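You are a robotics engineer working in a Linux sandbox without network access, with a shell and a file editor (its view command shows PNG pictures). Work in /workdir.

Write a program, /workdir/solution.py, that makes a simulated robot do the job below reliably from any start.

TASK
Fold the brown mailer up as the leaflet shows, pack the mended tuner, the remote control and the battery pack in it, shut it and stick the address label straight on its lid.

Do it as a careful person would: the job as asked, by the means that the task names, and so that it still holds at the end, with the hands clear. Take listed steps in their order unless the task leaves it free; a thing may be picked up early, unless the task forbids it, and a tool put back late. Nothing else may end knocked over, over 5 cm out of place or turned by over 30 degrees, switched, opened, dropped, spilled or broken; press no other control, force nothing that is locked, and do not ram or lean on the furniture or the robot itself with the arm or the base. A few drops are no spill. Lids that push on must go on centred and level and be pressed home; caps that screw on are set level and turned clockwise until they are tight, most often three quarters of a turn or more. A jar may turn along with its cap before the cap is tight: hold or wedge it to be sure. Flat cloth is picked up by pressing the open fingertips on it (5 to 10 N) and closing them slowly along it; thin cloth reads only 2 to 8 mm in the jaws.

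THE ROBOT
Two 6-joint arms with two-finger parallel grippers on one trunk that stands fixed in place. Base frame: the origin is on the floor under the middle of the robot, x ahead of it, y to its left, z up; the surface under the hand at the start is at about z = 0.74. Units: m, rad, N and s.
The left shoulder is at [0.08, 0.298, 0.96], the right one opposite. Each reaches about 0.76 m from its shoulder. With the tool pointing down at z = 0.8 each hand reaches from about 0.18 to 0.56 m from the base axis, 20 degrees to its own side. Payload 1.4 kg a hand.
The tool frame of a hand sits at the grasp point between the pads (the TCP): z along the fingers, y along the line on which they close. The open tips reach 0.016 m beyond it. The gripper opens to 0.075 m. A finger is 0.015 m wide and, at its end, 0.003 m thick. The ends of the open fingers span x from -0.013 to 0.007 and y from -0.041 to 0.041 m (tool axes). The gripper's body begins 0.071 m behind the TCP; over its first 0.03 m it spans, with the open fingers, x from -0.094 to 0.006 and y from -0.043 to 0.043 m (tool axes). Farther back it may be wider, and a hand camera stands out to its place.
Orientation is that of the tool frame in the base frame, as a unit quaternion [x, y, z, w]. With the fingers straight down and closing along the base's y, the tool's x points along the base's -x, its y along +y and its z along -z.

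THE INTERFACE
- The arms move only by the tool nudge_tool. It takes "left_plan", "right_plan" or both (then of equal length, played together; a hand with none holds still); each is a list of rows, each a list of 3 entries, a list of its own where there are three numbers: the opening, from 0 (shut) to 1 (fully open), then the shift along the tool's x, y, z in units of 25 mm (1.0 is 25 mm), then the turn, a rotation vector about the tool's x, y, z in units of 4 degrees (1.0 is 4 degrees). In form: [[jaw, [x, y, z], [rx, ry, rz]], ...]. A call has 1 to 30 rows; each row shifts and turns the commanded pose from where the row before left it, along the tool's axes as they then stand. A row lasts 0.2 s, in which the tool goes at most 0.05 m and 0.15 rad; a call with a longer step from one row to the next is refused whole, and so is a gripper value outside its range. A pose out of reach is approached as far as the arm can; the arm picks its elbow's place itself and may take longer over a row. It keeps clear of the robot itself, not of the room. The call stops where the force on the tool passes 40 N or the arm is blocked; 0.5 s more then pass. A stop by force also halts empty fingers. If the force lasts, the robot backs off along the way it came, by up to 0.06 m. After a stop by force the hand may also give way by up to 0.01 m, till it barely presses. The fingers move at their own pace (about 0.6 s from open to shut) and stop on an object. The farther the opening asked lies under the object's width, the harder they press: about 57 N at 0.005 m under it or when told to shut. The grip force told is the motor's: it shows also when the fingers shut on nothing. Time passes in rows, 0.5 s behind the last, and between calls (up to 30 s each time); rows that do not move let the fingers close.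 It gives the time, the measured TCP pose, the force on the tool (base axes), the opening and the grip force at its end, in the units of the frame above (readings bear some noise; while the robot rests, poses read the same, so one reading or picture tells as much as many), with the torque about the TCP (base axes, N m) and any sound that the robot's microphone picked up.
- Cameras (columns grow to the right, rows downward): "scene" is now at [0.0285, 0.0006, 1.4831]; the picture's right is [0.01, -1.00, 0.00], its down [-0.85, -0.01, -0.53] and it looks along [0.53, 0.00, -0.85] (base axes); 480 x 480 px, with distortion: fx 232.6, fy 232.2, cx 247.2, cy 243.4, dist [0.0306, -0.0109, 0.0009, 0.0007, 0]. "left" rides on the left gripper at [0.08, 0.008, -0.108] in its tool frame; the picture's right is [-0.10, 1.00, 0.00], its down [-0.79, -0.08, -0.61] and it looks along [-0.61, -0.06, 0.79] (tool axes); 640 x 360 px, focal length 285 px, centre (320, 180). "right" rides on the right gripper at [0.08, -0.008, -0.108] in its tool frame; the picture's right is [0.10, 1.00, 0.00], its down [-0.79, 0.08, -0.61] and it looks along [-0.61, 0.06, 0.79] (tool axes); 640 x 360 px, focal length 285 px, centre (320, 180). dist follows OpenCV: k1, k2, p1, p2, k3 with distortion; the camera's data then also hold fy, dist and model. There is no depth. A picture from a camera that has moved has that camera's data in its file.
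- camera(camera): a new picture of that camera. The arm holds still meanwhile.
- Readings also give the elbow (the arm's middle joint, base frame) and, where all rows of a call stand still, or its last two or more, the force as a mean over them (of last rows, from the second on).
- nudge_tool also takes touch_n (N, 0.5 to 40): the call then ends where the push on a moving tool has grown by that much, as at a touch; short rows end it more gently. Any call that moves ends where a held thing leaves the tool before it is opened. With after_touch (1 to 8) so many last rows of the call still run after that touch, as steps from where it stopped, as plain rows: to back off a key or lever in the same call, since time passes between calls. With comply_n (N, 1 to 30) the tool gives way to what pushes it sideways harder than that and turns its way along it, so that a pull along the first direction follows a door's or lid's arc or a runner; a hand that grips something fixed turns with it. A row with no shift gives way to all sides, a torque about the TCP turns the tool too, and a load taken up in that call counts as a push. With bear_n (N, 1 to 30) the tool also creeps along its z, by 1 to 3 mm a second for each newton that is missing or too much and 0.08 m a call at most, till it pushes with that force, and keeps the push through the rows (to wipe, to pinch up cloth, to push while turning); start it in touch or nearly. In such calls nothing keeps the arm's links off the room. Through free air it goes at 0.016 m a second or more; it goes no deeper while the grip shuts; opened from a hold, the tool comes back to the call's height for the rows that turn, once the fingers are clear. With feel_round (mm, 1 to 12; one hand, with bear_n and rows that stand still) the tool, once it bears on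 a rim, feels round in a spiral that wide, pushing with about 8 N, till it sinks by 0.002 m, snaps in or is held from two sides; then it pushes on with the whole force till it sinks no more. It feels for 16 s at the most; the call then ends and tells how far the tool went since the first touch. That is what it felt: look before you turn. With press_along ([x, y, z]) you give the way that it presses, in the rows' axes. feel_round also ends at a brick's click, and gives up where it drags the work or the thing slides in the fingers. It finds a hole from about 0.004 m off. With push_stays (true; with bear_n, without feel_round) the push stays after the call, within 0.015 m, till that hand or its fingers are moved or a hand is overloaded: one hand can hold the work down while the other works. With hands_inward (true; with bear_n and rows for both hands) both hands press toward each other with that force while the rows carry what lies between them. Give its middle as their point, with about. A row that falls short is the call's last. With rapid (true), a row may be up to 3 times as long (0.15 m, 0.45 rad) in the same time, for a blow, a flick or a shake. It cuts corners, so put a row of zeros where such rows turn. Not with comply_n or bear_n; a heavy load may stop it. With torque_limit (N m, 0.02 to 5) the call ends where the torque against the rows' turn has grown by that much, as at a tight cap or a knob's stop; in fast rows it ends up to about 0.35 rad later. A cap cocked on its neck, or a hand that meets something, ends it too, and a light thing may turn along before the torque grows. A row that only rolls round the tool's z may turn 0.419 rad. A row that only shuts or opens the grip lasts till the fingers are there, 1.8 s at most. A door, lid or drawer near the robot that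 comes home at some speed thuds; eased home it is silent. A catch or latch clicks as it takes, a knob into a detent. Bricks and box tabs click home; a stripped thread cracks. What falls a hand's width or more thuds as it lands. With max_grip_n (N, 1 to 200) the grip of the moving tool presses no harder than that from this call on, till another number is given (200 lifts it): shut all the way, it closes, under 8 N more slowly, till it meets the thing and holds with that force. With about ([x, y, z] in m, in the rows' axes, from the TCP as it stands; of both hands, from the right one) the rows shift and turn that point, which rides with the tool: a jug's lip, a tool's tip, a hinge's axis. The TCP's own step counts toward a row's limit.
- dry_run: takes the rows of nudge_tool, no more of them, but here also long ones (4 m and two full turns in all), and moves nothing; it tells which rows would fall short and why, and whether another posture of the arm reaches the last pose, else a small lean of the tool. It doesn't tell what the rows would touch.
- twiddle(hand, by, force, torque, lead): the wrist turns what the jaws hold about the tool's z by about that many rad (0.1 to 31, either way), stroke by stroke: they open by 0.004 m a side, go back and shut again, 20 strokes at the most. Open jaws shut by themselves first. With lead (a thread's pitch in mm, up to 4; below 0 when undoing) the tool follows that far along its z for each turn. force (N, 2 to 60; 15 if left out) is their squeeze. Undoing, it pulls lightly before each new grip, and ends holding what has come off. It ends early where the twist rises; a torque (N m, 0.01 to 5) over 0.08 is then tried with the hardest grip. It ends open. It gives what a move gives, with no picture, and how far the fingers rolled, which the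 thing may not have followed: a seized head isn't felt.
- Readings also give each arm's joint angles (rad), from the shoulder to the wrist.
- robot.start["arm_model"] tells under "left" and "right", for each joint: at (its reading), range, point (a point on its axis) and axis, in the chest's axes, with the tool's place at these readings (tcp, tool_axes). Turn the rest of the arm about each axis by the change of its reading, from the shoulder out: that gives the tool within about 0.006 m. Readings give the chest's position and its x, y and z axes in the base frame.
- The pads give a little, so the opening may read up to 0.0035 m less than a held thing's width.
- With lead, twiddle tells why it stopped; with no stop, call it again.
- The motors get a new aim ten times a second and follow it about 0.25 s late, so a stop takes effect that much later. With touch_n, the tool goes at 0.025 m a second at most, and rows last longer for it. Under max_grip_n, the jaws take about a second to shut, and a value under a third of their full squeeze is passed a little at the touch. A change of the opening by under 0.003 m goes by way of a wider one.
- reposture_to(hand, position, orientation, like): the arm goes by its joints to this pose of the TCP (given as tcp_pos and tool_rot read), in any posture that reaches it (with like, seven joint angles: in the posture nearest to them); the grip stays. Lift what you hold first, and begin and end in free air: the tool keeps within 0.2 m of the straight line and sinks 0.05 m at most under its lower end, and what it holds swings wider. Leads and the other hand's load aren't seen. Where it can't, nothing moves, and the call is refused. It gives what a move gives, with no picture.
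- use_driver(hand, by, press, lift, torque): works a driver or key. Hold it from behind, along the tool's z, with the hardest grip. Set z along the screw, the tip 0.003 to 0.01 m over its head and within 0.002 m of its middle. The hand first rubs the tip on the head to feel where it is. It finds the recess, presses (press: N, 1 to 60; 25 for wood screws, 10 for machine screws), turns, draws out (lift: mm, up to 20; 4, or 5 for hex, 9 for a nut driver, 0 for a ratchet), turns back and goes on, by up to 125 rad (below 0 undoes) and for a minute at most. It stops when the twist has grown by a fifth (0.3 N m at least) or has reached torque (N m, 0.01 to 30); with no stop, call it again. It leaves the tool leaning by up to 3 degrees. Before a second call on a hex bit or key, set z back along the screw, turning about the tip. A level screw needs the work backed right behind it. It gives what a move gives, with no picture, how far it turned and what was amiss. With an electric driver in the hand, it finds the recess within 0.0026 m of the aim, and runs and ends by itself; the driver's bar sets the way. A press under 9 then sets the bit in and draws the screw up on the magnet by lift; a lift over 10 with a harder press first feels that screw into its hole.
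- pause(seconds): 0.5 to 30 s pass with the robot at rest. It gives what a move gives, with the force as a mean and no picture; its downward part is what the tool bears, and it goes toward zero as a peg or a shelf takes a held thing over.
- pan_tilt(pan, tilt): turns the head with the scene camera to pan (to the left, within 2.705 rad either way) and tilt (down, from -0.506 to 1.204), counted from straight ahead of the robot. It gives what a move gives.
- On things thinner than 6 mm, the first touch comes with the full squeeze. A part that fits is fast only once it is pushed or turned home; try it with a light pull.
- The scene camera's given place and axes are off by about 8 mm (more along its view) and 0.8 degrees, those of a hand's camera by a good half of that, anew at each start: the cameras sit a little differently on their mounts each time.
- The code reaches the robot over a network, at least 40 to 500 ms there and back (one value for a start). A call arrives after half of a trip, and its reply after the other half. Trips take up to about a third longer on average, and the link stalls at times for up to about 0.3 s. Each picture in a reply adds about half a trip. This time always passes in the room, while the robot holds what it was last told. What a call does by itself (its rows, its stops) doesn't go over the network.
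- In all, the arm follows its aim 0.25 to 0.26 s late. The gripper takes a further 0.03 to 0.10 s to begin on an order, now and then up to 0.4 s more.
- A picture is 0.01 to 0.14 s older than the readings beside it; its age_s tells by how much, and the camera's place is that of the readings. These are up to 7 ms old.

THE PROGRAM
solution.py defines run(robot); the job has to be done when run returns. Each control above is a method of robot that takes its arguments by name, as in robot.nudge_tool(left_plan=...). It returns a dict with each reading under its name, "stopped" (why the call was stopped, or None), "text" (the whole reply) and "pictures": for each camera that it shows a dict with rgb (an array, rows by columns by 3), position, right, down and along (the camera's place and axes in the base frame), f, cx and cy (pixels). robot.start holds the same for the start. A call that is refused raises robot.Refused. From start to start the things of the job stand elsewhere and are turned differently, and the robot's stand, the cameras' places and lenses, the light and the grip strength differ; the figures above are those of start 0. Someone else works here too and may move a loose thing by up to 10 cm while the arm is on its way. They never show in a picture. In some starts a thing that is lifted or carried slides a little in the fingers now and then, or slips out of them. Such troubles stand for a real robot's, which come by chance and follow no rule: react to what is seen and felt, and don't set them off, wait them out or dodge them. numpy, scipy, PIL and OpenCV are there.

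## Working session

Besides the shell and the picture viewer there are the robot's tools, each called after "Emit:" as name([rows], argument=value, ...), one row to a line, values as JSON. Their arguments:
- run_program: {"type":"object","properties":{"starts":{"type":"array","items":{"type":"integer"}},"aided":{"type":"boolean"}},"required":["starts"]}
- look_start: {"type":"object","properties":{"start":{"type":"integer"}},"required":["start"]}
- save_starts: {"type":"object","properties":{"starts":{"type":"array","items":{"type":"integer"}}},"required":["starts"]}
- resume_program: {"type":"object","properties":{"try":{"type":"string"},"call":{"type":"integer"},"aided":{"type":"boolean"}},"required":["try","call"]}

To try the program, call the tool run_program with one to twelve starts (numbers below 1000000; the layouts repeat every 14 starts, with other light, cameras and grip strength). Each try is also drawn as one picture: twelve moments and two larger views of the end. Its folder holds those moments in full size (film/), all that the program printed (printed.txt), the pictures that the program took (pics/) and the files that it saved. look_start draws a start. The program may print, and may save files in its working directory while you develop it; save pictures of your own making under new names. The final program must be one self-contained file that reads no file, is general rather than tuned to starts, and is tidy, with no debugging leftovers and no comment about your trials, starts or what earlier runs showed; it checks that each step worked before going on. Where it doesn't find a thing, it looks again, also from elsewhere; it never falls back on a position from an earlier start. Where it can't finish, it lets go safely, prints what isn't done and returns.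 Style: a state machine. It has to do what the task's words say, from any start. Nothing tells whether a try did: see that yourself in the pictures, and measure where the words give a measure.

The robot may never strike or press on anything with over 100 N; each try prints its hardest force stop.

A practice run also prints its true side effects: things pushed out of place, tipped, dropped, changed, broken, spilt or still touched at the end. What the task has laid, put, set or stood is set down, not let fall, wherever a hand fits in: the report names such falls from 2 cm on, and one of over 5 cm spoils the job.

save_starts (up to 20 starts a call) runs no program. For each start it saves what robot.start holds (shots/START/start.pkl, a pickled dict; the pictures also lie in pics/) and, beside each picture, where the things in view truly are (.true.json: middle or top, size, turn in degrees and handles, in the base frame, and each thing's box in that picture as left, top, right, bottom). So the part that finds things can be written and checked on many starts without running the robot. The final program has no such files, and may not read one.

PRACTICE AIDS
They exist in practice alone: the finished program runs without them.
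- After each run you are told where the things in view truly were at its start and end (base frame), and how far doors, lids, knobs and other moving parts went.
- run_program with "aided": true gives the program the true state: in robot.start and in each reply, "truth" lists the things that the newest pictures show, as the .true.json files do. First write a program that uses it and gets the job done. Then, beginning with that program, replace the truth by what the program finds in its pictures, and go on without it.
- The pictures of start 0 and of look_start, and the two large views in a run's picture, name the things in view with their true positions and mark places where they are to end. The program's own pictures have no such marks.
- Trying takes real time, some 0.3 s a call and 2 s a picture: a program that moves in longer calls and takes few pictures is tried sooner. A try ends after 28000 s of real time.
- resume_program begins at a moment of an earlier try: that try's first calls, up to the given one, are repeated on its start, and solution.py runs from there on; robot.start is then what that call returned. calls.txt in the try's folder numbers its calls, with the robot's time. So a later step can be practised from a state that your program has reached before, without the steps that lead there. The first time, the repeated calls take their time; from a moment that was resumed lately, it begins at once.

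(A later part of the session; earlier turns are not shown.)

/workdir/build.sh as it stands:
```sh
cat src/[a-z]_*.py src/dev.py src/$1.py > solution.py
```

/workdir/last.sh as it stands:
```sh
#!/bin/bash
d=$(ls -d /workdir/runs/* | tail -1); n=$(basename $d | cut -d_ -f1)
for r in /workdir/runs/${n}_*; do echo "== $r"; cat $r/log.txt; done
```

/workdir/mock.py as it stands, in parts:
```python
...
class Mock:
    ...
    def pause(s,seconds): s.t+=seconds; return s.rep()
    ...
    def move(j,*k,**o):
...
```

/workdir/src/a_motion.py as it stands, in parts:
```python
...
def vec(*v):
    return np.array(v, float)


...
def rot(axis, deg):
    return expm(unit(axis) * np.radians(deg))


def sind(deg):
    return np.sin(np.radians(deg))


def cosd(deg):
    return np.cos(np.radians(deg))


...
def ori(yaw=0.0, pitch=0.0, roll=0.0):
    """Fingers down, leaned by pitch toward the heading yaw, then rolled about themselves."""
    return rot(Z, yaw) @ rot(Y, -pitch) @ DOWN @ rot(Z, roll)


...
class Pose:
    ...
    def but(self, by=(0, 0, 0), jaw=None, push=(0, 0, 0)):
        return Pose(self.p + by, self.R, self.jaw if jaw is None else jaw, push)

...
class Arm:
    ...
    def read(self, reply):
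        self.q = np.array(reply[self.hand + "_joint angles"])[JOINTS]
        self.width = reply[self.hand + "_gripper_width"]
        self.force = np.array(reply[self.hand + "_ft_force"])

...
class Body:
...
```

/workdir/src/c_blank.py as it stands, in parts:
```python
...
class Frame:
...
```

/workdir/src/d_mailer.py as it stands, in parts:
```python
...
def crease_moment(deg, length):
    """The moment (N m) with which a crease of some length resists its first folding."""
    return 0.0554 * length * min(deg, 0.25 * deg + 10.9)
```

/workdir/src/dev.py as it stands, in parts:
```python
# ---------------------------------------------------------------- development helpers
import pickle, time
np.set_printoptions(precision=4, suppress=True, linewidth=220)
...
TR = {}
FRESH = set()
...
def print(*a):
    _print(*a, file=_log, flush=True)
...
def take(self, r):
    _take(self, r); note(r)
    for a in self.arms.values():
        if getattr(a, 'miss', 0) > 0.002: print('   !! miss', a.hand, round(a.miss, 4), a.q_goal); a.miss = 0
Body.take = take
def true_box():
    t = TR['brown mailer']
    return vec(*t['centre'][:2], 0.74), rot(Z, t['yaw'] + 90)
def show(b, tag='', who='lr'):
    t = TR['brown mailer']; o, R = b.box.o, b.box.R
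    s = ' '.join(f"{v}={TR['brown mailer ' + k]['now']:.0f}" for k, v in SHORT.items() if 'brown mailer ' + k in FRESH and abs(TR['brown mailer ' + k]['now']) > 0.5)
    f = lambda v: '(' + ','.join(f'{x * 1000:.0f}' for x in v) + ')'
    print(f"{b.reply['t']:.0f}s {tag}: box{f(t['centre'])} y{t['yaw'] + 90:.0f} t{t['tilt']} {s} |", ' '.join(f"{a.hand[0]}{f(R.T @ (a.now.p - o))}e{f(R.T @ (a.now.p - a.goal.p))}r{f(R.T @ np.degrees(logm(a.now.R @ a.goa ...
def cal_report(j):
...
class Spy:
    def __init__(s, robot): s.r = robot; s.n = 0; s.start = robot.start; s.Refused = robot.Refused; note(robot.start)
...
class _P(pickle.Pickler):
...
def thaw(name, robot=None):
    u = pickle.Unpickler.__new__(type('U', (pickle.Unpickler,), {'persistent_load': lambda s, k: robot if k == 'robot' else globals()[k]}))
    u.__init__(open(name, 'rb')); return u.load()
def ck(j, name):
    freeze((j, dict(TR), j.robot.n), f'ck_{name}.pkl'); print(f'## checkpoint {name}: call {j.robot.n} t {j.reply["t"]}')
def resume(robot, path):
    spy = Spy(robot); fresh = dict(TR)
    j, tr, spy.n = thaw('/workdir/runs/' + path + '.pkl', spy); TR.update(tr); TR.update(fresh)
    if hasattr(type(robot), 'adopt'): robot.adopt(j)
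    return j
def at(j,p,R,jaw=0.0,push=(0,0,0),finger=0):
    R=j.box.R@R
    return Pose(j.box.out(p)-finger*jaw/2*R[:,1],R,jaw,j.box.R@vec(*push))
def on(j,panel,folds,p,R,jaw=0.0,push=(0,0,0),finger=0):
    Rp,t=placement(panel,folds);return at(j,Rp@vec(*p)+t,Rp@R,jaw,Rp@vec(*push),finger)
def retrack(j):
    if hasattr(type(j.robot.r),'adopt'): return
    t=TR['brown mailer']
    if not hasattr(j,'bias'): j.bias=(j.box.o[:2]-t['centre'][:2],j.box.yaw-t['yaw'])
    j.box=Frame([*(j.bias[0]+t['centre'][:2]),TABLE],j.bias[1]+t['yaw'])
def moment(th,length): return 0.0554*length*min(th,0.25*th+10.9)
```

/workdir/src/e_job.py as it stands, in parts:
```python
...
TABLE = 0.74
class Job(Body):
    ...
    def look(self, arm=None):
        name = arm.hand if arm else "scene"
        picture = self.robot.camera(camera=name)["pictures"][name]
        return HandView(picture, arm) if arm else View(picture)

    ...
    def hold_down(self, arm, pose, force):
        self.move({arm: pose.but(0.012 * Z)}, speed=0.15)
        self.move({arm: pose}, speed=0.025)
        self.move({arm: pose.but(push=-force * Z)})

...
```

```bash
cd /workdir && cat src/b_cam.py src/c_blank.py; cat clear.py lib.py; ls runs | tail -5; ls runs/034_start12 runs/035_start12
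```

```text
# ---------------------------------------------------------------- pictures

class View:
    """A picture with its camera; p and R (columns right, down, along) may be corrected afterwards."""

    def __init__(self, picture):
        self.rgb = np.asarray(picture["rgb"], np.uint8)
        self.p = np.array(picture["position"], float)
        self.R = Rotation.from_matrix(np.array([picture[k] for k in ("right", "down", "along")]).T).as_matrix()
        self.f = vec(picture["f"], picture.get("fy", picture["f"]))
        self.c = vec(picture["cx"], picture["cy"]) - 0.5
        self.dist = np.array(picture.get("dist", np.zeros(5)), float)
        self.size = self.rgb.shape[1::-1]

    def project(self, points, p=None, R=None):
        local = (np.asarray(points) - (self.p if p is None else p)) @ (self.R if R is None else R)
        depth = np.maximum(local[..., 2], 1e-3)
        x, y = np.clip(local[..., 0] / depth, -2, 2), np.clip(local[..., 1] / depth, -2, 2)
        k1, k2, p1, p2, _ = self.dist
        r2 = np.minimum(x * x + y * y, 2.5)
        gain = 1 + k1 * r2 + k2 * r2 * r2
        xd = x * gain + 2 * p1 * x * y + p2 * (r2 + 2 * x * x)
        yd = y * gain + p1 * (r2 + 2 * y * y) + 2 * p2 * x * y
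        return np.stack([xd, yd], -1) * self.f + self.c

    def rays(self, pixels):
        K = np.array([[self.f[0], 0, self.c[0]], [0, self.f[1], self.c[1]], [0, 0, 1]])
        xy = cv2.undistortPoints(np.asarray(pixels, float).reshape(-1, 1, 2), K, self.dist).reshape(-1, 2)
        return np.c_[xy, np.ones(len(xy))] @ self.R.T

    def on_level(self, pixels, z):
        rays = self.rays(pixels)
        return self.p + rays * ((z - self.p[2]) / rays[:, 2:])

    def inside(self, pixels, margin=0):
        return ((pixels >= margin) & (pixels <= np.array(self.size) - 1 - margin)).all(-1)

    def warp(self, points, image=None):
        """The picture's colours at a grid of points."""
        uv = self.project(points).astype(np.float32)
        return cv2.remap(self.rgb if image is None else image, uv[..., 0], uv[..., 1], cv2.INTER_LINEAR)


# ---------------------------------------------------------------- the flat blank
# The mailer's own axes: u from the front wall to the lid, v to the left, origin under the middle of its floor.

CARD = 0.003
SLOT = 0.0045


def crease_list():
    """The creases, cuts and slots of the flat blank: two ends and the width of the dark band."""
    lines = [((u, -half), (u, half), 0.006) for u, half in ((-0.064, 0.096), (0.064, 0.096), (0.1377, 0.088), (0.262, 0.084))]
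    for s in (1, -1):
        lines += [((-0.058, s * 0.103), (0.058, s * 0.103), 0.006), ((-0.056, s * 0.18), (0.056, s * 0.18), 0.012),
                  ((-0.126, s * 0.1002), (-0.072, s * 0.1002), 0.006), ((0.072, s * 0.1002), (0.126, s * 0.1002), 0.006),
                  ((0.146, s * 0.092), (0.254, s * 0.092), 0.006)]
        for t in (1, -1):
            lines += [((t * 0.0662, s * 0.11), (t * 0.0662, s * 0.154), 0.002), ((t * 0.022, s * 0.0968), (t * 0.045, s * 0.0968), SLOT)]
    return lines


def crease_pieces(length):
    """The creases cut in short pieces: middles, directions, widths."""
    pieces = []
    for a, b, width in crease_list():
        a, b = vec(*a, CARD), vec(*b, CARD)
        n = max(1, round(np.linalg.norm(b - a) / length))
        pieces += [(a + (b - a) * (i + 0.5) / n, unit(b - a), width) for i in range(n)]
    return [np.array(column) for column in zip(*pieces)]


class Frame:
    def __init__(self, origin, yaw):
        self.o, self.yaw, self.R = np.array(origin, float), yaw, rot(Z, yaw)

    def out(self, points):
        return self.o + np.asarray(points, float) @ self.R.T

    def into(self, points):
        return (np.asarray(points, float) - self.o) @ self.R


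def brownness(rgb):
    """Where a picture shows card or wood."""
    r, g, b = cv2.GaussianBlur(rgb, (0, 0), 1.0).astype(np.float32).transpose(2, 0, 1) + 1
    return (r > 1.25 * b) & (r > 1.02 * g) & (g > 1.1 * b) & (r > 55)


def log_grey(view):
    """Log brightness; not a number where the picture is not brown."""
    grey = np.log(view.rgb.astype(np.float32) @ np.float32([0.35, 0.55, 0.1]) + 4)
    grey[~ndimage.binary_erosion(ndimage.binary_closing(brownness(view.rgb), iterations=3))] = np.nan
    return grey


def darkness_map(view, frame, us, vs, step):
    """Narrow dark bands, seen from above on a grid in a frame."""
    u, v = np.meshgrid(np.arange(*us, step), np.arange(*vs, step), indexing="ij")
    points = frame.out(np.stack([u, v, np.full_like(u, CARD)], -1))
    grey = view.warp(points, log_grey(view))
    known = np.isfinite(grey) & view.inside(view.project(points), 2)
    grey, weight = np.where(known, grey, 0).astype(np.float32), known.astype(np.float32)

    def blur(size):
        return cv2.GaussianBlur(grey, (0, 0), size / step) / (cv2.GaussianBlur(weight, (0, 0), size / step) + 1e-6)

    return np.clip(blur(0.006) - blur(0.002), -0.03, 0.03) * weight


def match_creases(view, near, reach, turns):
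    """The blank's frame by a search within reach of near, and how well the creases match there."""
    step, us, vs = 0.002, vec(-0.13, 0.28), vec(-0.2, 0.2)
    shape = (len(np.arange(*us, step)), len(np.arange(*vs, step)))
    drawn, card = np.zeros(shape, np.float32), np.zeros(shape, np.float32)

    def cell(p):
        return round((p[1] - vs[0]) / step), round((p[0] - us[0]) / step)

    for a, b, width in crease_list():
        cv2.line(drawn, cell(a), cell(b), 1.0, max(2, round(width / step) - 1))
    for a, b in (((-0.125, -0.14), (0.125, 0.14)), ((-0.055, -0.2), (0.055, 0.2)), ((0.1, -0.1), (0.28, 0.1))):
        cv2.rectangle(card, cell(a), cell(b), 1.0, -1)
    pattern = (cv2.GaussianBlur(drawn, (0, 0), 1.2) - cv2.GaussianBlur(drawn, (0, 0), 3.5)) * card
    best = (-1.0, near)
    for turn in turns:
        frame = Frame(near.o, near.yaw + turn)
        dark = darkness_map(view, frame, us + [-reach, reach], vs + [-reach, reach], step)
        energy = cv2.matchTemplate(dark * dark, card, cv2.TM_CCORR) + 2e-5 * card.sum()
        score = cv2.matchTemplate(dark, pattern, cv2.TM_CCORR) / np.sqrt(energy * (pattern ** 2).sum())
        i, j = np.unravel_index(score.argmax(), score.shape)
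        if score[i, j] > best[0]:
            best = (score[i, j], Frame(frame.out([i * step - reach, j * step - reach, 0]), frame.yaw))
    return best[1], best[0]


def find_creases(view, frame, reach, length=0.02):
    """Pieces of crease near where a frame puts them: their middles and directions, and the pixels where they are seen."""
    middles, ways, widths = crease_pieces(length)
    across = np.abs(np.cross(Z, ways))
    step = 0.0005
    offsets = np.arange(-reach - 0.024, reach + 0.0241, step)
    along = np.linspace(-0.45, 0.45, 15) * length
    points = frame.out(middles[:, None, None] + along[None, :, None, None] * ways[:, None, None]
                       + offsets[None, None, :, None] * across[:, None, None])
    flat = points.reshape(-1, len(offsets), 3)
    grey = np.where(view.inside(view.project(flat), 2), view.warp(flat, log_grey(view)), np.nan)
    dips = []
    for width, profile in zip(widths, grey.reshape(points.shape[:3]).mean(1)):
        gap = round((0.5 * width + 0.002) / step)
        smooth = ndimage.gaussian_filter1d(profile, 0.2 * width / step, truncate=2)
        before, after = np.roll(smooth, gap) - smooth, np.roll(smooth, -gap) - smooth
        dip = np.nan_to_num((before + after) / 2 - 0.25 * np.maximum(np.abs(before - after) - 0.1, 0), nan=-1)
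        dips.append(dip / 0.06 * (dip < 0.25) if width > 0.005 else dip / 0.1)
    dips = np.array(dips)
    guess = np.zeros(len(dips))
    if reach > 0.004:
        votes = np.clip(dips - 0.2, 0, np.where(widths > 0.005, 1, 2)[:, None])
        for axis in (0, 1):
            group = across[:, axis] > 0.5
            guess[group] = best_shear(votes[group], middles[group], offsets, reach)
    near = np.where(np.abs(offsets - guess[:, None]) <= min(reach, 0.004), dips, -1)
    rows, k = np.arange(len(near)), near.argmax(1).clip(1, len(offsets) - 2)
    good = (near[rows, k] > 0.4) & (np.minimum(near[rows, k - 1], near[rows, k + 1]) > 0) & (widths != SLOT)
    return middles[good], ways[good], view.project(frame.out(middles + offsets[k, None] * across))[good]


def best_shear(votes, middles, offsets, reach):
    """The offsets, linear over the blank, that collect the most votes."""
    step = offsets[1] - offsets[0]
    weight = votes.max(1) + 1e-6
    places = middles[:, :2] - np.average(middles[:, :2], 0, weight)
    slopes = np.linspace(-1, 1, 17) * min(0.08, 4 * reach)
    a, b, c = np.meshgrid(slopes, slopes, np.arange(-reach, reach, 2 * step), indexing="ij")
    trials = np.c_[a.ravel(), b.ravel()] @ places.T + c.reshape(-1, 1)
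    index = np.rint((trials - offsets[0]) / step).astype(int).clip(0, len(offsets) - 1)
    return trials[votes[np.arange(len(votes)), index].sum(1).argmax()]


def line_misses(view, frame, seen, p=None, R=None):
    """By how many pixels the seen pieces lie beside their lines."""
    middles, ways, pixels = seen
    a = view.project(frame.out(middles), p, R)
    d = view.project(frame.out(middles + 0.002 * ways), p, R) - a
    return (d[:, 0] * (pixels - a)[:, 1] - d[:, 1] * (pixels - a)[:, 0]) / (np.linalg.norm(d, axis=1) + 1e-9)


# ---------------------------------------------------------------- the arms' true geometry

class HandView(View):
    """A hand camera's picture, placed by the arm's corrected geometry."""

    def __init__(self, picture, arm):
        super().__init__(picture)
        p, R, _ = arm.fk(arm.q)
        self.arm, self.q, self.width = arm, arm.q - PLAY * arm.way, arm.width
        self.on_tool = R.T @ (self.p - p), R.T @ self.R
        self.place()

    def mounted(self):
        return self.on_tool[0] + self.arm.mount[:3], expm(self.arm.mount[3:]) @ self.on_tool[1]

    def place(self):
        p, R, _ = self.arm.true_fk(self.q)
        place, axes = self.mounted()
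        self.p, self.R = p + R @ place, R @ axes


def finger_corners(width):
    return np.array([[0.0065, s * (width / 2 + 0.0012), 0.0] for s in (1, -1)])


def find_fingertips(views):
    """Pixels of the two fingers' corners, from pictures with the same opening."""
    view = views[0]
    grey = np.percentile([v.rgb[..., 0] for v in views], 70, axis=0).astype(np.float32)
    found = []
    for x, y in view.project(finger_corners(view.width), *view.mounted()).astype(int):
        patch = cv2.resize(grey[y - 20:y + 20, x - 20:x + 20], None, fx=4, fy=4, interpolation=cv2.INTER_CUBIC)
        labels, _ = ndimage.label(patch < (np.percentile(patch, 2) + np.percentile(patch, 70)) / 2)
        rows, columns = np.nonzero(labels == np.bincount(labels[labels > 0]).argmax())
        top = rows < rows.min() + 6
        found.append((vec(columns[top].mean() + 0.5, rows.min()) / 4 - 0.5) + [x - 20, y - 20])
    return np.array(found)


def fit_arms(views, frame, tips):
    """Fits the arms' errors and the blank's frame to the creases and fingertips seen; gives the frame."""
    first = {view.arm: view for view in views}

    def apply(x):
        for arm, errors in zip(first, x[3:].reshape(len(first), -1)):
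            if not np.array_equal(errors, arm.errors):
                arm.set_errors(errors.copy())
                for view in views:
                    if view.arm is arm:
                        view.place()
        blank = Frame(frame.o + [x[0], x[1], 0], frame.yaw + np.degrees(x[2]))
        return blank, np.concatenate([line_misses(view, blank, view.seen) for view in views])

    def misses(x):
        out = [apply(x)[1] * weights, x[:3] / [0.03, 0.03, 0.05]]
        for arm, view in first.items():
            out.append((arm.errors - ERROR_GUESS) / ERROR_SPREAD)
            if arm in tips:
                out.append(2 * (view.project(finger_corners(view.width), *view.mounted()) - tips[arm]).ravel())
        return np.concatenate(out)

    x, weights = np.concatenate([np.zeros(3)] + [arm.errors for arm in first]), 0.4
    for scale in (20.0, 4.0, 2.0, 1.5, 1.5):
        x = newton_step(misses, x)
        blank, missed = apply(x)
        weights = 0.4 / np.sqrt(1 + (missed / scale) ** 4)
    for arm in first:
        arm.goal = Pose(*arm.true_fk(arm.q_goal)[:2], arm.goal.jaw)
    return blank
"""offline clearance tool"""
from lib import *
from scipy.spatial import cKDTree
def fill(poly,step):
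    poly=np.array(poly,float);lo,hi=poly.min(0),poly.max(0)
    g=np.stack(np.meshgrid(np.arange(lo[0],hi[0]+1e-9,step),np.arange(lo[1],hi[1]+1e-9,step)),-1).reshape(-1,2)
    c=(poly*1e4).astype(np.float32)
    g=g[[cv2.pointPolygonTest(c,(float(a*1e4),float(b*1e4)),False)>=0 for a,b in g]]
    e=[np.linspace(a,b,int(np.linalg.norm(b-a)/step*1.5)+2) for a,b in zip(poly,np.roll(poly,-1,0))]
    return np.vstack([g]+e)
def boxpts(lo,hi,step=0.006):
    ax=[np.linspace(a,b,max(2,int((b-a)/step)+1)) for a,b in zip(lo,hi)]
    g=np.stack(np.meshgrid(*ax),-1).reshape(-1,3)
    return g[(np.isclose(g,lo)|np.isclose(g,hi)).any(1)]
def cyl(a,b,r,step=0.007):
    a,b=np.array(a,float),np.array(b,float);w=unit(b-a);e=unit(np.cross(w,[0.3,0.5,0.81]));f=np.cross(w,e)
    t=np.linspace(0,2*np.pi,max(4,int(2*np.pi*r/step)),endpoint=False);ring=np.outer(np.cos(t),e)+np.outer(np.sin(t),f)
    return np.vstack([p+r*ring for p in np.linspace(a,b,int(np.linalg.norm(b-a)/step)+2)]+[p+k*r*ring for p in (a,b) for k in (0.33,0.66)])
_F=fill(np.array([(6,0),(-6,0),(-40,37),(-60,51),(-94,62),(-94,75),(6,75)])/1000,0.003)
def handparts(jaw):
    o={}
    for s,n in ((1,'f+'),(-1,'f-')):
        o[n]=np.vstack([np.c_[_F[:,0],s*(jaw/2+k*(0.003+0.27*_F[:,1])),-_F[:,1]] for k in (0,0.5,1)])
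    o['plate']=boxpts((-0.094,-0.043,-0.1),(0.006,0.043,-0.075))
    o['motor']=cyl((-0.044,0,-0.1),(-0.044,0,-0.215),0.029)
    o['cam']=np.vstack([boxpts((0.07,-0.02,-0.15),(0.102,0.02,-0.118)),cyl((-0.015,0,-0.138),(0.07,0,-0.138),0.004)])
    return o
def armparts(arm,q,jaw):
    p,R,J=arm.true_fk(q);o={k:p+v@R.T for k,v in handparts(jaw).items()}
    Rr,t=np.eye(3),np.zeros(3);pts=[];qq=q+arm.offset
    for i in range(6):
        pt=Rr@arm.points[i]+t;pts.append(pt);Rr=Rr@expm(arm.axes[i]*(qq[i]-arm.q0[i]));t=pt-Rr@arm.points[i]
    w=p+R@vec(-0.044,0,-0.185);a4=J[3:,3];p4=pts[3]+a4*(a4@(w-pts[3]));p3=pts[2]+a4*(a4@(w-pts[2]));d=unit(p4-w)
    o['wrist']=np.vstack([cyl(w+0.03*d,p4,0.03),cyl(p4-0.035*a4,p4+0.035*a4,0.033)]);o['fore']=cyl(p4,p3,0.03,0.012)
    return o
_P={k:np.c_[f,np.full(len(f),CARD/2)] for k,v in PANELS.items() for f in [fill(v[3][:,:2],0.003)]}
def boxparts(B,folds): return {(k if isinstance(k,str) else k[0]+'+-'[k[1]<0]):B.out(folded(k,folds,v)) for k,v in _P.items()}
def near(A,Bp,limit):
    out=[]
    for kb,b in Bp.items():
        T=cKDTree(b)
        for ka,a in A.items():
            d=T.query(a,distance_upper_bound=limit)[0].min()
            if d<limit: out.append((round(d*1000),ka,kb))
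    return sorted(out)
def report(tag,B,folds,key,limit=0.012,skip=()):
    parts={};s=tag;W=[]
    for arm,pose in key.items():
        q,miss=arm.solve(pose.p,pose.R)
        if miss>0.002:
            for q0 in ([0,.55,1.5,.9,1.57,0],[0,.8,1.7,-.5,1.57,0]):
                q2,m2=arm.solve(pose.p,pose.R,np.array(q0,float))
                if m2<miss-0.001:q,miss=q2,m2;s+=' JUMP'
        arm.q_goal=q;A=parts[arm]=armparts(arm,q,pose.jaw)
        s+=f' | {arm.hand[0]} q{np.degrees(q).round().astype(int)}'+(f' MISS{miss*1000:.0f}' if miss>0.002 else '')
        s+=''.join(f' {a}/{b}:{d}' for d,a,b in near(A,boxparts(B,folds),limit) if not(a[0]=='f' and a!='fore' and b in skip))
        for k,v in A.items():
            z=v[:,2].min()-TABLE
            if z<(0.025 if k not in('f+','f-') else -0.001): s+=f' {k}/table:{z*1000:.0f}'
        w=pose.p+pose.R@vec(-0.044,0,-0.185);c=pose.p+pose.R@vec(0.085,0,-0.135);W.append((w,c))
        if w[0]<0.26: s+=f' wrist@{w[0]*1000:.0f},{w[2]*1000:.0f}'
        if c[0]<0.21: s+=f' cam@{c[0]*1000:.0f},{c[2]*1000:.0f}'
    if len(parts)==2:
        n=near(*parts.values(),0.03);N=np.linalg.norm
        if N(W[0][0]-W[1][0])<0.19: s+=f' ww{N(W[0][0]-W[1][0])*1000:.0f}'
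        cw=min(N(W[0][0]-W[1][1]),N(W[0][1]-W[1][0]))
        if cw<0.13: s+=f' cw{cw*1000:.0f}'
        if n:s+=f' || hands {n[0]}'
    print(s)
def nominal():
    st=pickle.load(open('/workdir/shots/12/start.pkl','rb'));return Arm(st,'left'),Arm(st,'right')
def on(B,panel,folds,p,R,jaw=0.003):
    Rp,t=placement(panel,folds);return Pose(B.out(Rp@vec(*p)+t),B.R@Rp@R,jaw)
"""offline access to the program's code: from lib import *"""
import os,sys
os.makedirs('/tmp/lib',exist_ok=True); _d=os.getcwd(); os.chdir('/tmp/lib')
import glob as _g
_src=''.join(open(f).read() for f in sorted(_g.glob('/workdir/src/[a-z]_*.py'))+['/workdir/src/dev.py'])
exec(compile(_src,'src','exec')); os.chdir(_d); print=_print
def save(img,name='/workdir/v/a.png'):
    if os.path.exists(name): os.remove(name)
    cv2.imwrite(name,np.ascontiguousarray(img[...,::-1]) if img.ndim==3 else img)
def grid(ims,cols):
    h=max(i.shape[0] for i in ims);w=max(i.shape[1] for i in ims);rows=-(-len(ims)//cols)
    o=np.zeros((rows*h,cols*w,3),np.uint8)
    for k,i in enumerate(ims):
        if i.ndim==2:i=np.dstack([i]*3)
        o[k//cols*h:k//cols*h+i.shape[0],k%cols*w:k%cols*w+i.shape[1]]=i
    return o
import json
def shot(n):
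    st=pickle.load(open(f'/workdir/shots/{n}/start.pkl','rb'));T={}
    for c in ['scene','left','right']:
        for t in json.load(open(f'/workdir/shots/{n}/pics/000_{c}.true.json'))['things']: T[t['name']]=t
    t=T['brown mailer'];return st,T,Frame([*t['centre'][:2],0.74],t['yaw']+90)
def topview(v,B,us,vs,step,z=0.0):
    u,w=np.meshgrid(np.arange(us[1],us[0],-step),np.arange(vs[1],vs[0],-step),indexing='ij')
    return v.warp(B.out(np.stack([u,w,np.full_like(u,z)],-1))).copy()
031_start12
032_start12
033_start12
034_start12
035_start12
runs/034_start12:
calls.txt
ck_back.pkl
ck_both.pkl
film
film.png
log.txt
pics
printed.txt
solution.py

runs/035_start12:
calls.txt
film
film.png
log.txt
pics
printed.txt
solution.py
```

View /workdir/runs/034_start12/film.png

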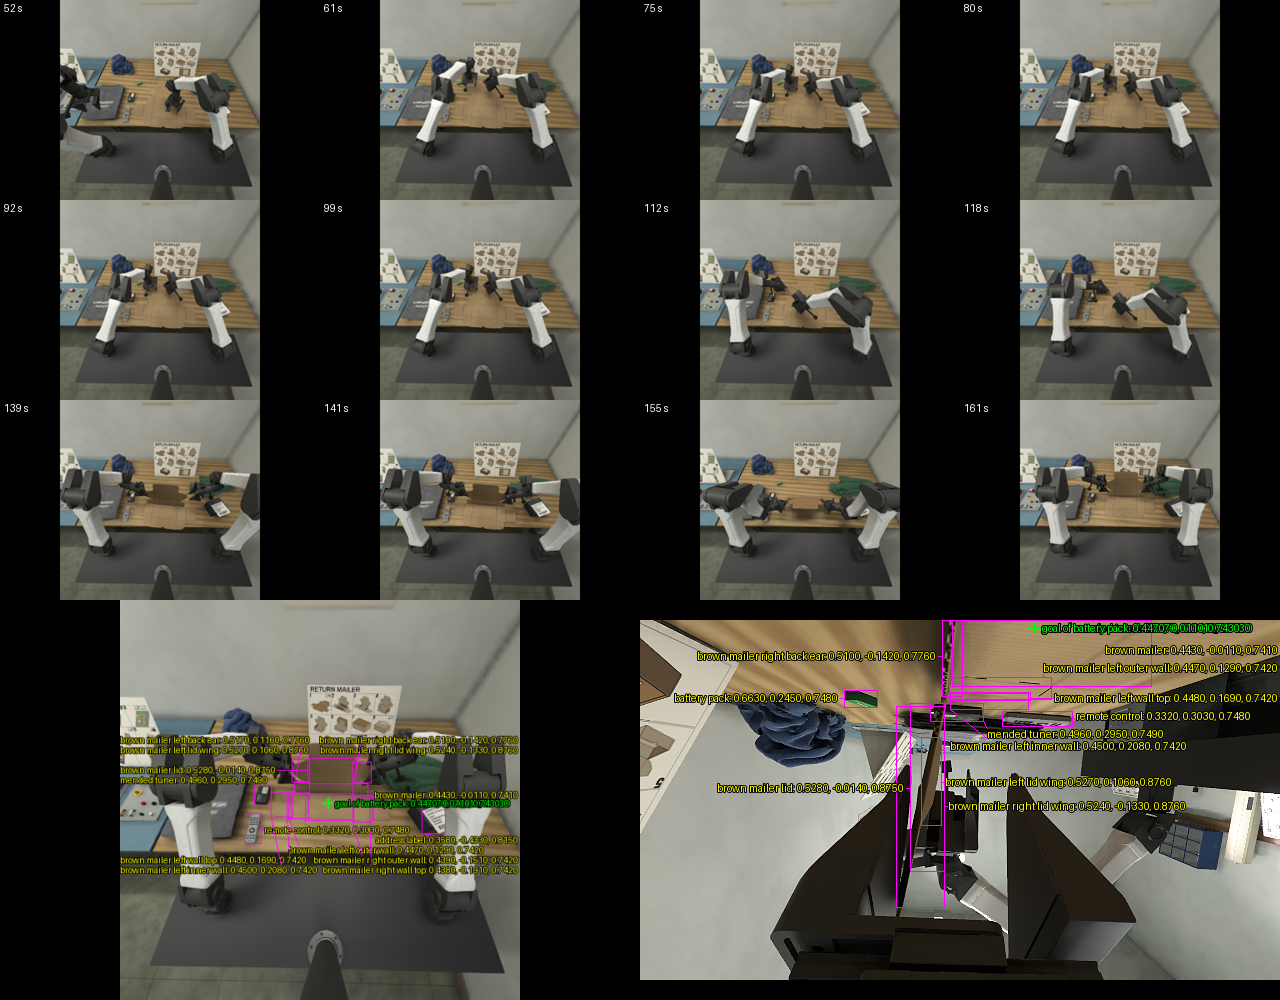

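```bash
cd /workdir && cat runs/034_start12/log.txt; cat runs/035_start12/log.txt | head -30; ls runs/034_start12/pics runs/034_start12/film; cat runs/034_start12/printed.txt
```

```text
120s under: box(363,-5,741) y-3 t0 lw=14 | l(195,123,19)e(-0,12,-6)r(0,1,2)F(-5,4,4) r(-15,36,3)e(-5,-4,-1)r(-1,1,0)F(-3,0,21)
122s pinch 0.0026: box(363,-6,741) y-4 t0 lw=32 | l(198,117,22)e(-0,1,4)r(-2,0,-1)F(-5,0,3) r(-14,35,4)e(-4,-5,-0)r(-1,0,0)F(-3,-1,22)
   !! the right forearm leant on something, up to 5 N
130s up: box(363,-6,741) y-4 t0 B=94 Lid=7 lw=11 | l(43,132,116)e(2,10,-4)r(0,2,2)F(6,4,0) r(-14,36,4)e(-4,-4,-0)r(-1,0,0)F(-3,-0,22)
   !! the right forearm leant on something, up to 7 N
132s eased: box(363,-6,741) y-4 t0 B=86 Lid=4 lw=3 | l(68,131,118)e(2,9,-4)r(2,1,1)F(-1,2,5) r(-14,36,4)e(-4,-4,0)r(-1,0,0)F(-3,-0,21)
135s holder off: box(358,-6,743) y-6 t1 B=86 Lid=5 lfe=1 lo=1 lw=5 | l(67,130,118)e(1,8,-5)r(1,1,1)F(-2,-0,5) r(-9,41,34)e(1,1,0)r(-0,0,0)F(-1,0,-3)
144s both 0.0022 0.0022: box(353,-5,743) y-8 t1 Lid=5 lo=1 lw=6 rw=-1 | l(65,135,118)e(0,6,-4)r(1,1,1)F(-3,1,4) r(64,-123,121)e(-1,-1,-2)r(0,1,-0)F(-0,-0,-0)
## checkpoint both: call 71 t 143.5
145s easy: box(348,-12,744) y-7 t1 B=75 Lid=5 lo=1 lw=3 | l(81,133,116)e(-0,11,-5)r(1,2,1)F(-5,2,-0) r(79,-126,119)e(-1,-4,-2)r(-0,1,-1)F(-4,-1,1)
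148s moved: box(439,-8,744) y1 t1 B=74 Lid=6 lo=1 lw=1 rw=1 | l(77,127,116)e(-4,5,-6)r(1,2,1)F(-6,0,-1) r(80,-131,118)e(-1,-9,-3)r(-0,2,-1)F(-7,-0,1)
149s over85: box(434,-6,741) y-2 t0 Lid=6 lw=4 rw=-2 | l(74,134,117)e(2,12,-5)r(2,1,2)F(6,2,5) r(69,-125,114)e(-3,-3,-8)r(-0,1,-0)F(5,-1,2)
151s over100: box(434,-7,741) y-2 t0 Lid=3 lw=4 rw=-1 | l(33,135,113)e(-4,13,-6)r(0,3,2)F(3,8,6) r(28,-126,112)e(-8,-4,-7)r(-1,3,-1)F(4,-3,4)
153s over115: box(435,-11,741) y-1 t0 lw=3 | l(0,133,100)e(-5,11,-7)r(-0,3,2)F(1,8,3) r(-2,-128,99)e(-8,-6,-8)r(-0,3,-1)F(1,-7,3)
154s over130: box(441,-12,741) y0 t0 lfe=1 lbe=-2 rbe=-2 lw=2 | l(-21,132,79)e(0,10,-8)r(0,2,2)F(2,6,4) r(-23,-130,78)e(-2,-8,-9)r(-0,1,-1)F(1,-7,4)
157s back110: box(444,-11,741) y-1 t0 Lid=-3 lbe=-1 rbe=-1 lw=4 rw=-1 | l(19,129,106)e(1,8,-7)r(1,2,2)F(-4,1,4) r(15,-127,105)e(-3,-5,-9)r(-1,2,-1)F(-3,-0,2)
159s back90: box(445,-12,743) y-1 t1 lbe=-1 rbe=-1 lo=1 lw=3 rw=-1 | l(70,129,119)e(6,7,-3)r(2,-1,1)F(-4,1,3) r(67,-127,119)e(3,-5,-4)r(-1,-0,-0)F(-5,1,2)
160s free: box(443,-11,741) y-2 t0 B=81 lbe=-1 rbe=-1 lw=9 rw=1 | l(68,126,119)e(4,4,-4)r(1,0,1)F(-3,-1,1) r(65,-125,117)e(1,-3,-6)r(-1,0,-0)F(-4,1,0)
## checkpoint back: call 81 t 160.5
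168s ready: box(438,-14,741) y-4 t0 B=64 lfe=1 lbe=-1 lw=11 | l(17,47,31)e(0,-0,-3)r(-0,0,-0)F(-5,1,1) r(-105,-44,47)e(1,-0,-3)r(-0,0,-0)F(-3,-4,-0)
181s in: box(438,-14,741) y-4 t0 B=64 lfe=1 lbe=-1 lw=11 | r(-97,-36,11)e(3,-1,3)r(-0,-0,-0)F(-6,-2,-2)
182s arc6: box(438,-14,741) y-4 t0 F=2 B=64 lfe=1 lbe=-1 lw=11 | r(-96,-36,14)e(4,-1,-2)r(-0,-0,-0)F(-6,-0,-4)
185s free: box(438,-14,741) y-4 t0 F=1 B=64 lfe=1 lbe=-1 lw=11 | 
193s in: box(438,-14,741) y-4 t0 F=1 B=64 lfe=1 lbe=-1 lw=11 | r(-97,-35,11)e(3,-0,3)r(-0,-1,0)F(-5,-1,-2)
194s arc12: box(439,-14,741) y-3 t0 F=8 B=64 lfe=1 lbe=-1 lw=11 | r(-95,-36,20)e(4,-1,-3)r(-0,-1,-0)F(-4,1,-5)
196s arc23: box(442,-16,741) y-1 t0 B=62 lfe=1 lbe=-1 lw=11 | r(-61,-27,52)e(33,8,15)r(2,-7,-1)F(-0,-0,-1)
197s free: box(442,-16,741) y-1 t0 B=62 lfe=1 lbe=-1 lw=11 | 
205s in: box(442,-16,741) y-1 t0 B=62 lfe=1 lbe=-1 lw=11 | r(-91,-36,12)e(9,-1,4)r(-0,-1,-0)F(-4,1,-2)
206s arc12: box(442,-16,741) y-1 t0 B=62 lfe=1 lbe=-1 lw=11 | r(-67,-29,36)e(31,6,13)r(1,-6,-1)F(0,0,-2)
208s free: box(442,-16,741) y-1 t0 B=62 lfe=1 lbe=-1 lw=11 | 
215s in: box(442,-16,741) y-1 t0 B=62 lfe=1 lbe=-1 lw=11 | r(-92,-33,12)e(9,2,4)r(1,-2,-0)F(-4,-1,-2)
216s arc6: box(442,-16,741) y-1 t0 B=62 lfe=1 lbe=-1 lw=11 | r(-72,-29,26)e(28,6,10)r(1,-5,-1)F(-1,1,-3)
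218s free: box(442,-16,741) y-1 t0 B=62 lfe=1 lbe=-1 lw=11 | 
   !! stopped in row 3 (right hand): the force on the tool passed its limit at 40 N (the readings are from after the stop); the commanded pose is now the measured one
226s in: box(457,-17,741) y2 t0 B=60 lfe=1 lbe=-1 lw=11 | r(-73,-27,18)e(27,8,10)r(2,-6,-1)F(-0,0,-2)
227s arc12: box(457,-17,741) y2 t0 B=60 lfe=1 lbe=-1 lw=11 | r(-66,-26,35)e(33,9,12)r(2,-7,-1)F(-1,-0,-3)
228s free: box(457,-17,741) y2 t0 B=60 lfe=1 lbe=-1 lw=11 | 
236s in: box(457,-17,741) y2 t0 B=60 lfe=1 lbe=-1 lw=11 | r(-74,-25,19)e(26,10,11)r(2,-6,-1)F(-1,1,-2)
237s arc12: box(457,-17,741) y2 t0 B=60 lfe=1 lbe=-1 lw=11 | r(-67,-26,35)e(32,9,12)r(2,-7,-1)F(-1,0,-3)
239s free: box(457,-17,741) y2 t0 B=60 lfe=1 lbe=-1 lw=11 | 
runs/034_start12/film:
00_52s.png
01_61s.png
02_75s.png
03_80s.png
04_92s.png
05_99s.png
06_112s.png
07_118s.png
08_139s.png
09_141s.png
10_155s.png
11_161s.png

runs/034_start12/pics:
091_scene.json
091_scene.png
092_right.json
092_right.png
101_scene.json
101_scene.png
```

View /workdir/start0/pics/000_scene.png

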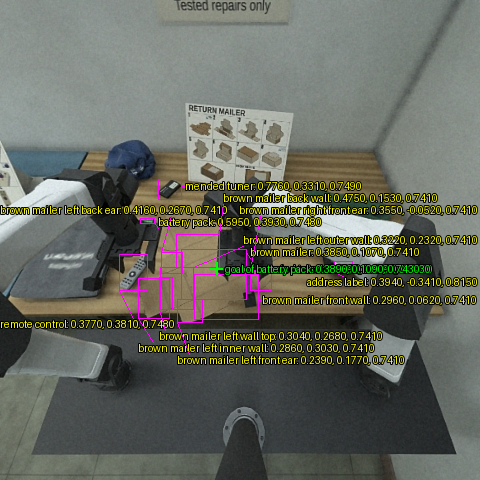

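```bash
cd /workdir && cat > src/exp22.py <<'EOF'
def wing(j,A,th,lid,ph,al,jaw=0.0,push=(0,0,0),out=0.0,extra=(0,0,0)):
    s=A.side;out-=0.014
    P=j.on(('wing',s),{'back':th,'lid':lid,('wing',s):ph},(0.192+out*sind(al),s*(0.134+out*cosd(al)),0.0015),ori(-s*(90+al),90,-s*90),jaw,push)
    P.push=P.push+j.box.R@vec(*extra);return P
def run(robot):
    j=resume(robot,'034_start12/ck_both')
    L,R=j.left,j.right
    def both(th,lid,extra=(0,0,0),**k): return {A:wing(j,A,th,lid,0,30,extra=extra,**k) for A in (L,R)}
    j.move(both(82,0))
    j.box=Frame([0.45,0,TABLE],0);j.move(both(82,0),speed=0.06);show(j,'moved');retrack(j)
    j.move(*[both(th,lid,ex) for th,lid,ex in ((85,3,(-1.5,0,-5)),(100,8,(-2,0,-5)),(115,10,(-1.5,0,-3.5)),(130,12,(-1,0,-2.5)))],speed=0.06);show(j,'over')
    for i in range(3):
        j.take(j.robot.pause(seconds=10));show(j,'held')
    j.move(*[both(th,lid,ex) for th,lid,ex in ((110,6,(-1,0,-2)),(90,0,(0,0,-1)),(75,0,(0,0,-1)))],speed=0.06)
    j.move({A:A.goal.but(jaw=0.07) for A in (L,R)},rest=5,max_grip_n=200);show(j,f'free {L.width}')
    j.move({A:A.goal.but(-0.07*A.goal.R[:,2]) for A in (L,R)});j.look();show(j,'off','')
    for i in range(3):
        j.take(j.robot.pause(seconds=10));j.look();show(j,'wait','')
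EOF
bash build.sh exp22 && python3 mock.py 12
```

```text
time 78 calls 6
46s free 0.07 <- miss left 0.0124 [ 0.0948  1.2925  0.42    1.4359  0.5439; miss left 0.0124 [ 0.0948  1.2925  0.42    1.4359  0.5439
48s off <- miss left 0.031 [-0.013   1.2261  0.42    1.4359  0.5553 ; miss right 0.0124 [-0.06    1.0825  0.6941  1.4359  0.456
```

Emit:
resume_program(try="034_start12", call=71, aided=true)

```text
start 12: the program ran to its end; ended at 224 s after 16 calls; force stops 0; side effects: none; picture: runs/036_start12/film.png
truly, at the start (base frame, m): brown mailer middle [0.362, -0.005, 0.741], turned -93.0 degrees; mended tuner middle [0.496, 0.295, 0.749], turned -1.0 degrees; brown mailer inside top [0.366, -0.006, 0.743], turned -93.0 degrees; remote control middle [0.332, 0.303, 0.748], turned -89.0 degrees; battery pack middle [0.663, 0.245, 0.748], turned -66.0 degrees; address label middle [0.358, -0.433, 0.815], turned -68.0 degrees; brown mailer left inner wall middle [0.374, 0.213, 0.741], turned to 0.0 degrees (shut 90.0, open 0.0); brown mailer left wall top middle [0.372, 0.174, 0.741], turned to 0.0 degrees (shut 90.0, open 0.0); brown mailer right outer wall middle [0.354, -0.145, 0.741], turned to 0.0 degrees (shut 90.0, open 0.0); brown mailer right front ear middle [0.256, -0.129, 0.741], turned to -0.0 degrees (shut 90.0, open 0.0); brown mailer left outer wall middle [0.37, 0.134, 0.741], turned to 0.0 degrees (shut 90.0, open 0.0); brown mailer right wall top middle [0.352, -0.185, 0.741], turned to 0.0 degrees (shut 90.0, open 0.0); brown mailer front wall middle [0.262, 0.0, 0.741], turned to 0.0 degrees (shut 90.0, open 0.0); brown mailer left front ear middle [0.27, 0.129, 0.741], turned to -0.0 degrees (shut 90.0,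 open 0.0); brown mailer right inner wall middle [0.35, -0.224, 0.741], turned to 0.0 degrees (shut 90.0, open 0.0); brown mailer right back ear middle [0.454, -0.14, 0.741], turned to 0.0 degrees (shut 90.0, open 0.0)
truly, at the end (base frame, m): brown mailer middle [0.447, -0.012, 0.741], turned -91.0 degrees; mended tuner middle [0.496, 0.295, 0.749], turned -1.0 degrees; brown mailer inside top [0.451, -0.012, 0.743], turned -91.0 degrees; remote control middle [0.332, 0.303, 0.748], turned -89.0 degrees; battery pack middle [0.663, 0.245, 0.748], turned -66.0 degrees; address label middle [0.358, -0.433, 0.815], turned -68.0 degrees; brown mailer right lid wing middle [0.542, -0.133, 0.873], turned to 0.2 degrees (shut 90.0, open 0.0); brown mailer left lid wing middle [0.542, 0.106, 0.874], turned to 7.9 degrees (shut 90.0, open 0.0); brown mailer right back ear middle [0.519, -0.142, 0.775], turned to -1.1 degrees (shut 90.0, open 0.0); brown mailer left back ear middle [0.522, 0.115, 0.775], turned to -1.1 degrees (shut 90.0, open 0.0); brown mailer right wall top middle [0.445, -0.192, 0.742], turned to -0.0 degrees (shut 90.0, open 0.0); brown mailer left inner wall middle [0.45, 0.207, 0.742], turned to -0.0 degrees (shut 90.0, open 0.0); brown mailer right inner wall middle [0.444, -0.232, 0.742], turned to -0.0 degrees (shut 90.0, open 0.0); brown mailer left wall top middle [0.449, 0.167, 0.742], turned to 0.0 degrees (shut 90.0, open 0.0); brown mailer right outer wall middle [0.445, -0.152, 0.742], turned to 0.0 degrees (shut 90.0, open 0.0); brown mailer lid middle [0.544, -0.014, 0.873], turned to 1.0 degrees (shut 90.0, open 0.0)
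truly, parts that move: brown mailer left inner wall turns from 90 (shut) to 0 (open) degrees: 0 at the start, 0 to 0 on the way, -0 at the end; brown mailer left wall top turns from 90 (shut) to 0 (open) degrees: 0 at the start, 0 to 0 on the way, 0 at the end; brown mailer right outer wall turns from 90 (shut) to 0 (open) degrees: 0 at the start, -0.3 to 0 on the way, 0 at the end; brown mailer right front ear turns from 90 (shut) to 0 (open) degrees: -0 at the start, -0 to -0 on the way, 0 at the end; brown mailer left outer wall turns from 90 (shut) to 0 (open) degrees: 0 at the start, 0 to 1.4 on the way, 0.5 at the end; brown mailer right wall top turns from 90 (shut) to 0 (open) degrees: 0 at the start, 0 to 0 on the way, -0 at the end; brown mailer front wall turns from 90 (shut) to 0 (open) degrees: 0 at the start, 0 to 0.1 on the way, 0.1 at the end; brown mailer left front ear turns from 90 (shut) to 0 (open) degrees: -0 at the start, -0 to 1 on the way, 0.9 at the end
```

```bash
cd /workdir && bash last.sh
```

```text
== /workdir/runs/036_start12
148s moved: box(438,-7,744) y0 t1 B=73 Lid=7 lo=1 lw=1 rw=1 | l(78,128,116)e(-3,6,-5)r(1,2,1)F(-6,0,0) r(79,-131,118)e(-1,-9,-4)r(-0,2,-1)F(-7,-1,-1)
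152s over: box(439,-12,741) y-2 t0 lfe=1 lbe=-2 lw=2 | l(-21,131,79)e(-0,9,-9)r(0,2,2)F(2,6,3) r(-24,-130,79)e(-3,-8,-8)r(-0,1,-1)F(0,-7,6)
162s held: box(439,-12,741) y-2 t0 lfe=1 lbe=-6 lw=2 | l(-22,131,77)e(-1,9,-10)r(1,2,2)F(0,6,4) r(-25,-130,77)e(-4,-8,-10)r(-1,1,-1)F(0,-6,3)
173s held: box(439,-12,741) y-2 t0 lfe=1 lbe=-7 lw=2 | l(-23,131,76)e(-2,9,-11)r(1,2,2)F(0,6,5) r(-25,-130,77)e(-4,-8,-10)r(-1,2,-1)F(-0,-5,4)
184s held: box(439,-12,741) y-2 t0 lfe=1 lbe=-7 lw=2 | l(-23,131,76)e(-3,9,-11)r(1,2,2)F(-0,5,5) r(-26,-130,76)e(-5,-9,-11)r(-1,2,-1)F(-1,-6,5)
190s free 0.0702: box(447,-12,741) y-1 t0 B=76 Lid=1 lbe=-1 lw=8 | l(99,124,118)e(4,2,0)r(1,-1,1)F(-1,-0,2) r(98,-127,115)e(3,-5,-3)r(-1,-0,-0)F(-5,0,0)
   !! miss left 0.0129 [-0.0129  1.0635  0.7309  1.4359  0.5433 -1.3513]
   !! miss right 0.0102 [-0.0775  1.0214  0.8115  1.4359  0.4628 -1.5136]
191s off: box(447,-12,741) y-1 t0 Lid=1 lbe=-1 rbe=-1 lw=8 | 
202s wait: box(447,-12,741) y-1 t0 Lid=1 lbe=-1 rbe=-1 lw=8 | 
213s wait: box(447,-12,741) y-1 t0 Lid=1 lbe=-1 rbe=-1 lw=8 | 
224s wait: box(447,-12,741) y-1 t0 Lid=1 lbe=-1 rbe=-1 lw=8 | 
```

```bash
cd /workdir
python3 - <<'EOF'
import re
s=open('/workdir/src/dev.py').read()
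s=s.replace("""a.miss = 0
Body.take""","""a.miss = 0
    b = io.BytesIO(); keep = self.__dict__.pop('views', None); _P(b).dump((self, dict(TR), self.robot.n))
    if keep is not None: self.views = keep
    pickle.dump((self.robot.n, b.getvalue()), _cks); _cks.flush()
Body.take""").replace("import pickle, time","import pickle, time, io\n_cks = open('cks.pkl', 'wb')")
s=s.replace("u.__init__(open(name, 'rb'))","u.__init__(open(name, 'rb') if isinstance(name, str) else io.BytesIO(name))")
s=s.replace("""def resume(robot, path):
    spy = Spy(robot); fresh = dict(TR)
    j, tr, spy.n = thaw('/workdir/runs/' + path + '.pkl', spy); TR.update(tr); TR.update(fresh)
""","""def stored(path, call):
    f = open(f'/workdir/runs/{path}/cks.pkl', 'rb'); got = None
    while f.peek(1):
        n, b = pickle.load(f)
        if n <= call: got = b
    return got
def resume(robot, path, call=None):
    spy = Spy(robot); fresh = dict(TR)
    j, tr, spy.n = thaw(stored(path, call) if call else '/workdir/runs/' + path + '.pkl', spy); TR.update(tr); TR.update(fresh)
    spy.n = call or spy.n; j.__dict__.pop('views', None)
""")
s=s.replace("""print(f"{b.reply['t']:.0f}s {tag}:""","""print(f"#{b.robot.n} {b.reply['t']:.0f}s {tag}:""")
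s=s.replace("""    f = lambda v: '(' +""","""    if 'brown mailer back wall' not in FRESH:
        for k in ('left back ear', 'right back ear', 'lid'):
            e = TR.get('brown mailer ' + k)
            if 'brown mailer ' + k in FRESH and abs(e['now']) < 8:
                c = (vec(*e['centre']) - t['centre']) @ rot(Z, t['yaw'] + 90); sb = f" B~{np.degrees(np.arctan2(c[2], c[0] - 0.064)):.0f}"
        s += locals().get('sb', '')
    f = lambda v: '(' +""")
s=s[:s.index("def at(j,p")]+s[s.index("def retrack"):s.index("def moment")]
open('/workdir/src/dev.py','w').write(s)
s=open('/workdir/src/d_mailer.py').read()
s=s.replace("0.0554 * length * min(deg, 0.25 * deg + 10.9)","0.04 * length * min(deg, 0.5 * deg + 4)")
open('/workdir/src/d_mailer.py','w').write(s)
EOF
cat > src/exp23.py <<'EOF'
def wing(j,A,th,lid,ph,al,jaw=0.0,push=(0,0,0),out=0.0,extra=(0,0,0)):
    s=A.side;out-=0.014
    P=j.on(('wing',s),{'back':th,'lid':lid,('wing',s):ph},(0.192+out*sind(al),s*(0.134+out*cosd(al)),0.0015),ori(-s*(90+al),90,-s*90),jaw,push)
    P.push=P.push+j.box.R@vec(*extra);return P
def run(robot):
    j=resume(robot,'034_start12/ck_both')
    L,R=j.left,j.right
    def both(th,lid,extra=(0,0,0),ph=0,al=30,**k): return {A:wing(j,A,th,lid,ph,al,extra=extra,**k) for A in (L,R)}
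    j.move(both(82,0))
    j.box=Frame([0.47,0,TABLE],0);j.move(both(82,0),speed=0.06);show(j,'moved');retrack(j)
    j.move(*[both(th,lid,ex) for th,lid,ex in ((85,3,(-1.5,0,-5)),(100,8,(-2,0,-5)),(115,10,(-1.5,0,-3.5)),(130,12,(-1,0,-2.5)))],speed=0.06);show(j,'over')
    j.move(both(145,12,(-0.7,0,-2.5),ph=-8),speed=0.04);show(j,'over')
    j.take(j.robot.pause(seconds=15));j.look();show(j,'held')
    j.move(*[both(th,lid,ex) for th,lid,ex in ((130,10,(-1,0,-2)),(110,6,(-1,0,-2)),(90,0,(0,0,-1)),(82,0,(0,0,-1)))],speed=0.06)
    j.move({A:A.goal.but(jaw=0.07) for A in (L,R)},rest=5,max_grip_n=200);show(j,f'free {L.width}')
    j.move({A:A.goal.but(-0.06*A.goal.R[:,2]) for A in (L,R)});j.look();show(j,'off','')
    retrack(j)
    hold=j.at((0.015,0.04,0.004),ori(-90,40),0.06)
    def edge(deg=0,pitch=-8,along=0,down=0,beyond=0,above=0,tilt=12,jaw=0.075):
        Rp=rot(Y,-tilt)@ori(90,pitch)
        ray,n=vec(-cosd(deg),0,sind(deg)),vec(sind(deg),0,cosd(deg))
        return j.at(vec(-0.064,-0.035,0)+(0.073+beyond)*ray+above*Z+0.006*Rp[:,0],Rp,jaw,crease_moment(deg,0.2)/0.073*n-along*ray-down*Z,np.sign(-Rp[0,1]))
    j.move({L:j.at((-0.01,0.17,0.1),ori(-80,45,-45),0.06),R:j.at((-0.06,-0.17,0.1),ori(80,35,45),0.075)},{L:hold.but(0.03*Z),R:edge(beyond=0.005,above=0.03)},speed=0.2)
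    j.hold_down(L,hold,13);show(j,'hold')
    j.move({R:edge(beyond=0.005,above=0.008)});j.move({R:edge(beyond=0.005)},speed=0.02)
    j.move(*[{R:edge(0,-8,a,d)} for a,d in ((1,0),(1,7),(2,0),(2,7),(4,5),(5,0))],speed=0.04);show(j,'in','r');j.look(R)
    for deg,pitch in ((3,8),(6,22),(9,35),(18,35),(30,35)):
        j.move({R:edge(deg,pitch,5.5)},speed=0.03);show(j,f'arc{deg}','r')
    j.look(R)
EOF
bash build.sh exp23 && python3 mock.py 12
```

```text
time 64 calls 19
#81 35s off <- miss left 0.0075 [-0.0117  1.0983  0.6612  1.4359  0.5467; miss right 0.0047 [-0.0433  1.0813  0.6948  1.4359  0.458
#85 46s hold <- miss left 0.0031 [ 0.3934  0.8799  1.4106  0.5791  0.9587; hands 16 f- f- 21/24; hands 21 f- f- 1/2; hands 21 f- f- 1/4; arms:15; hands 22 f- f- 1/7
#88 55s in <- hands 21 f- f- 1/2; hands 21 f- f- 1/3; arms:2; hands 16 f- f- 1/23
#90 57s arc3 <- arms:15; hands 17 f- f- 1/7
#91 59s arc6 <- hands 21 f- f- 1/6
#92 61s arc9 <- hands 24 f- f- 1/6
```

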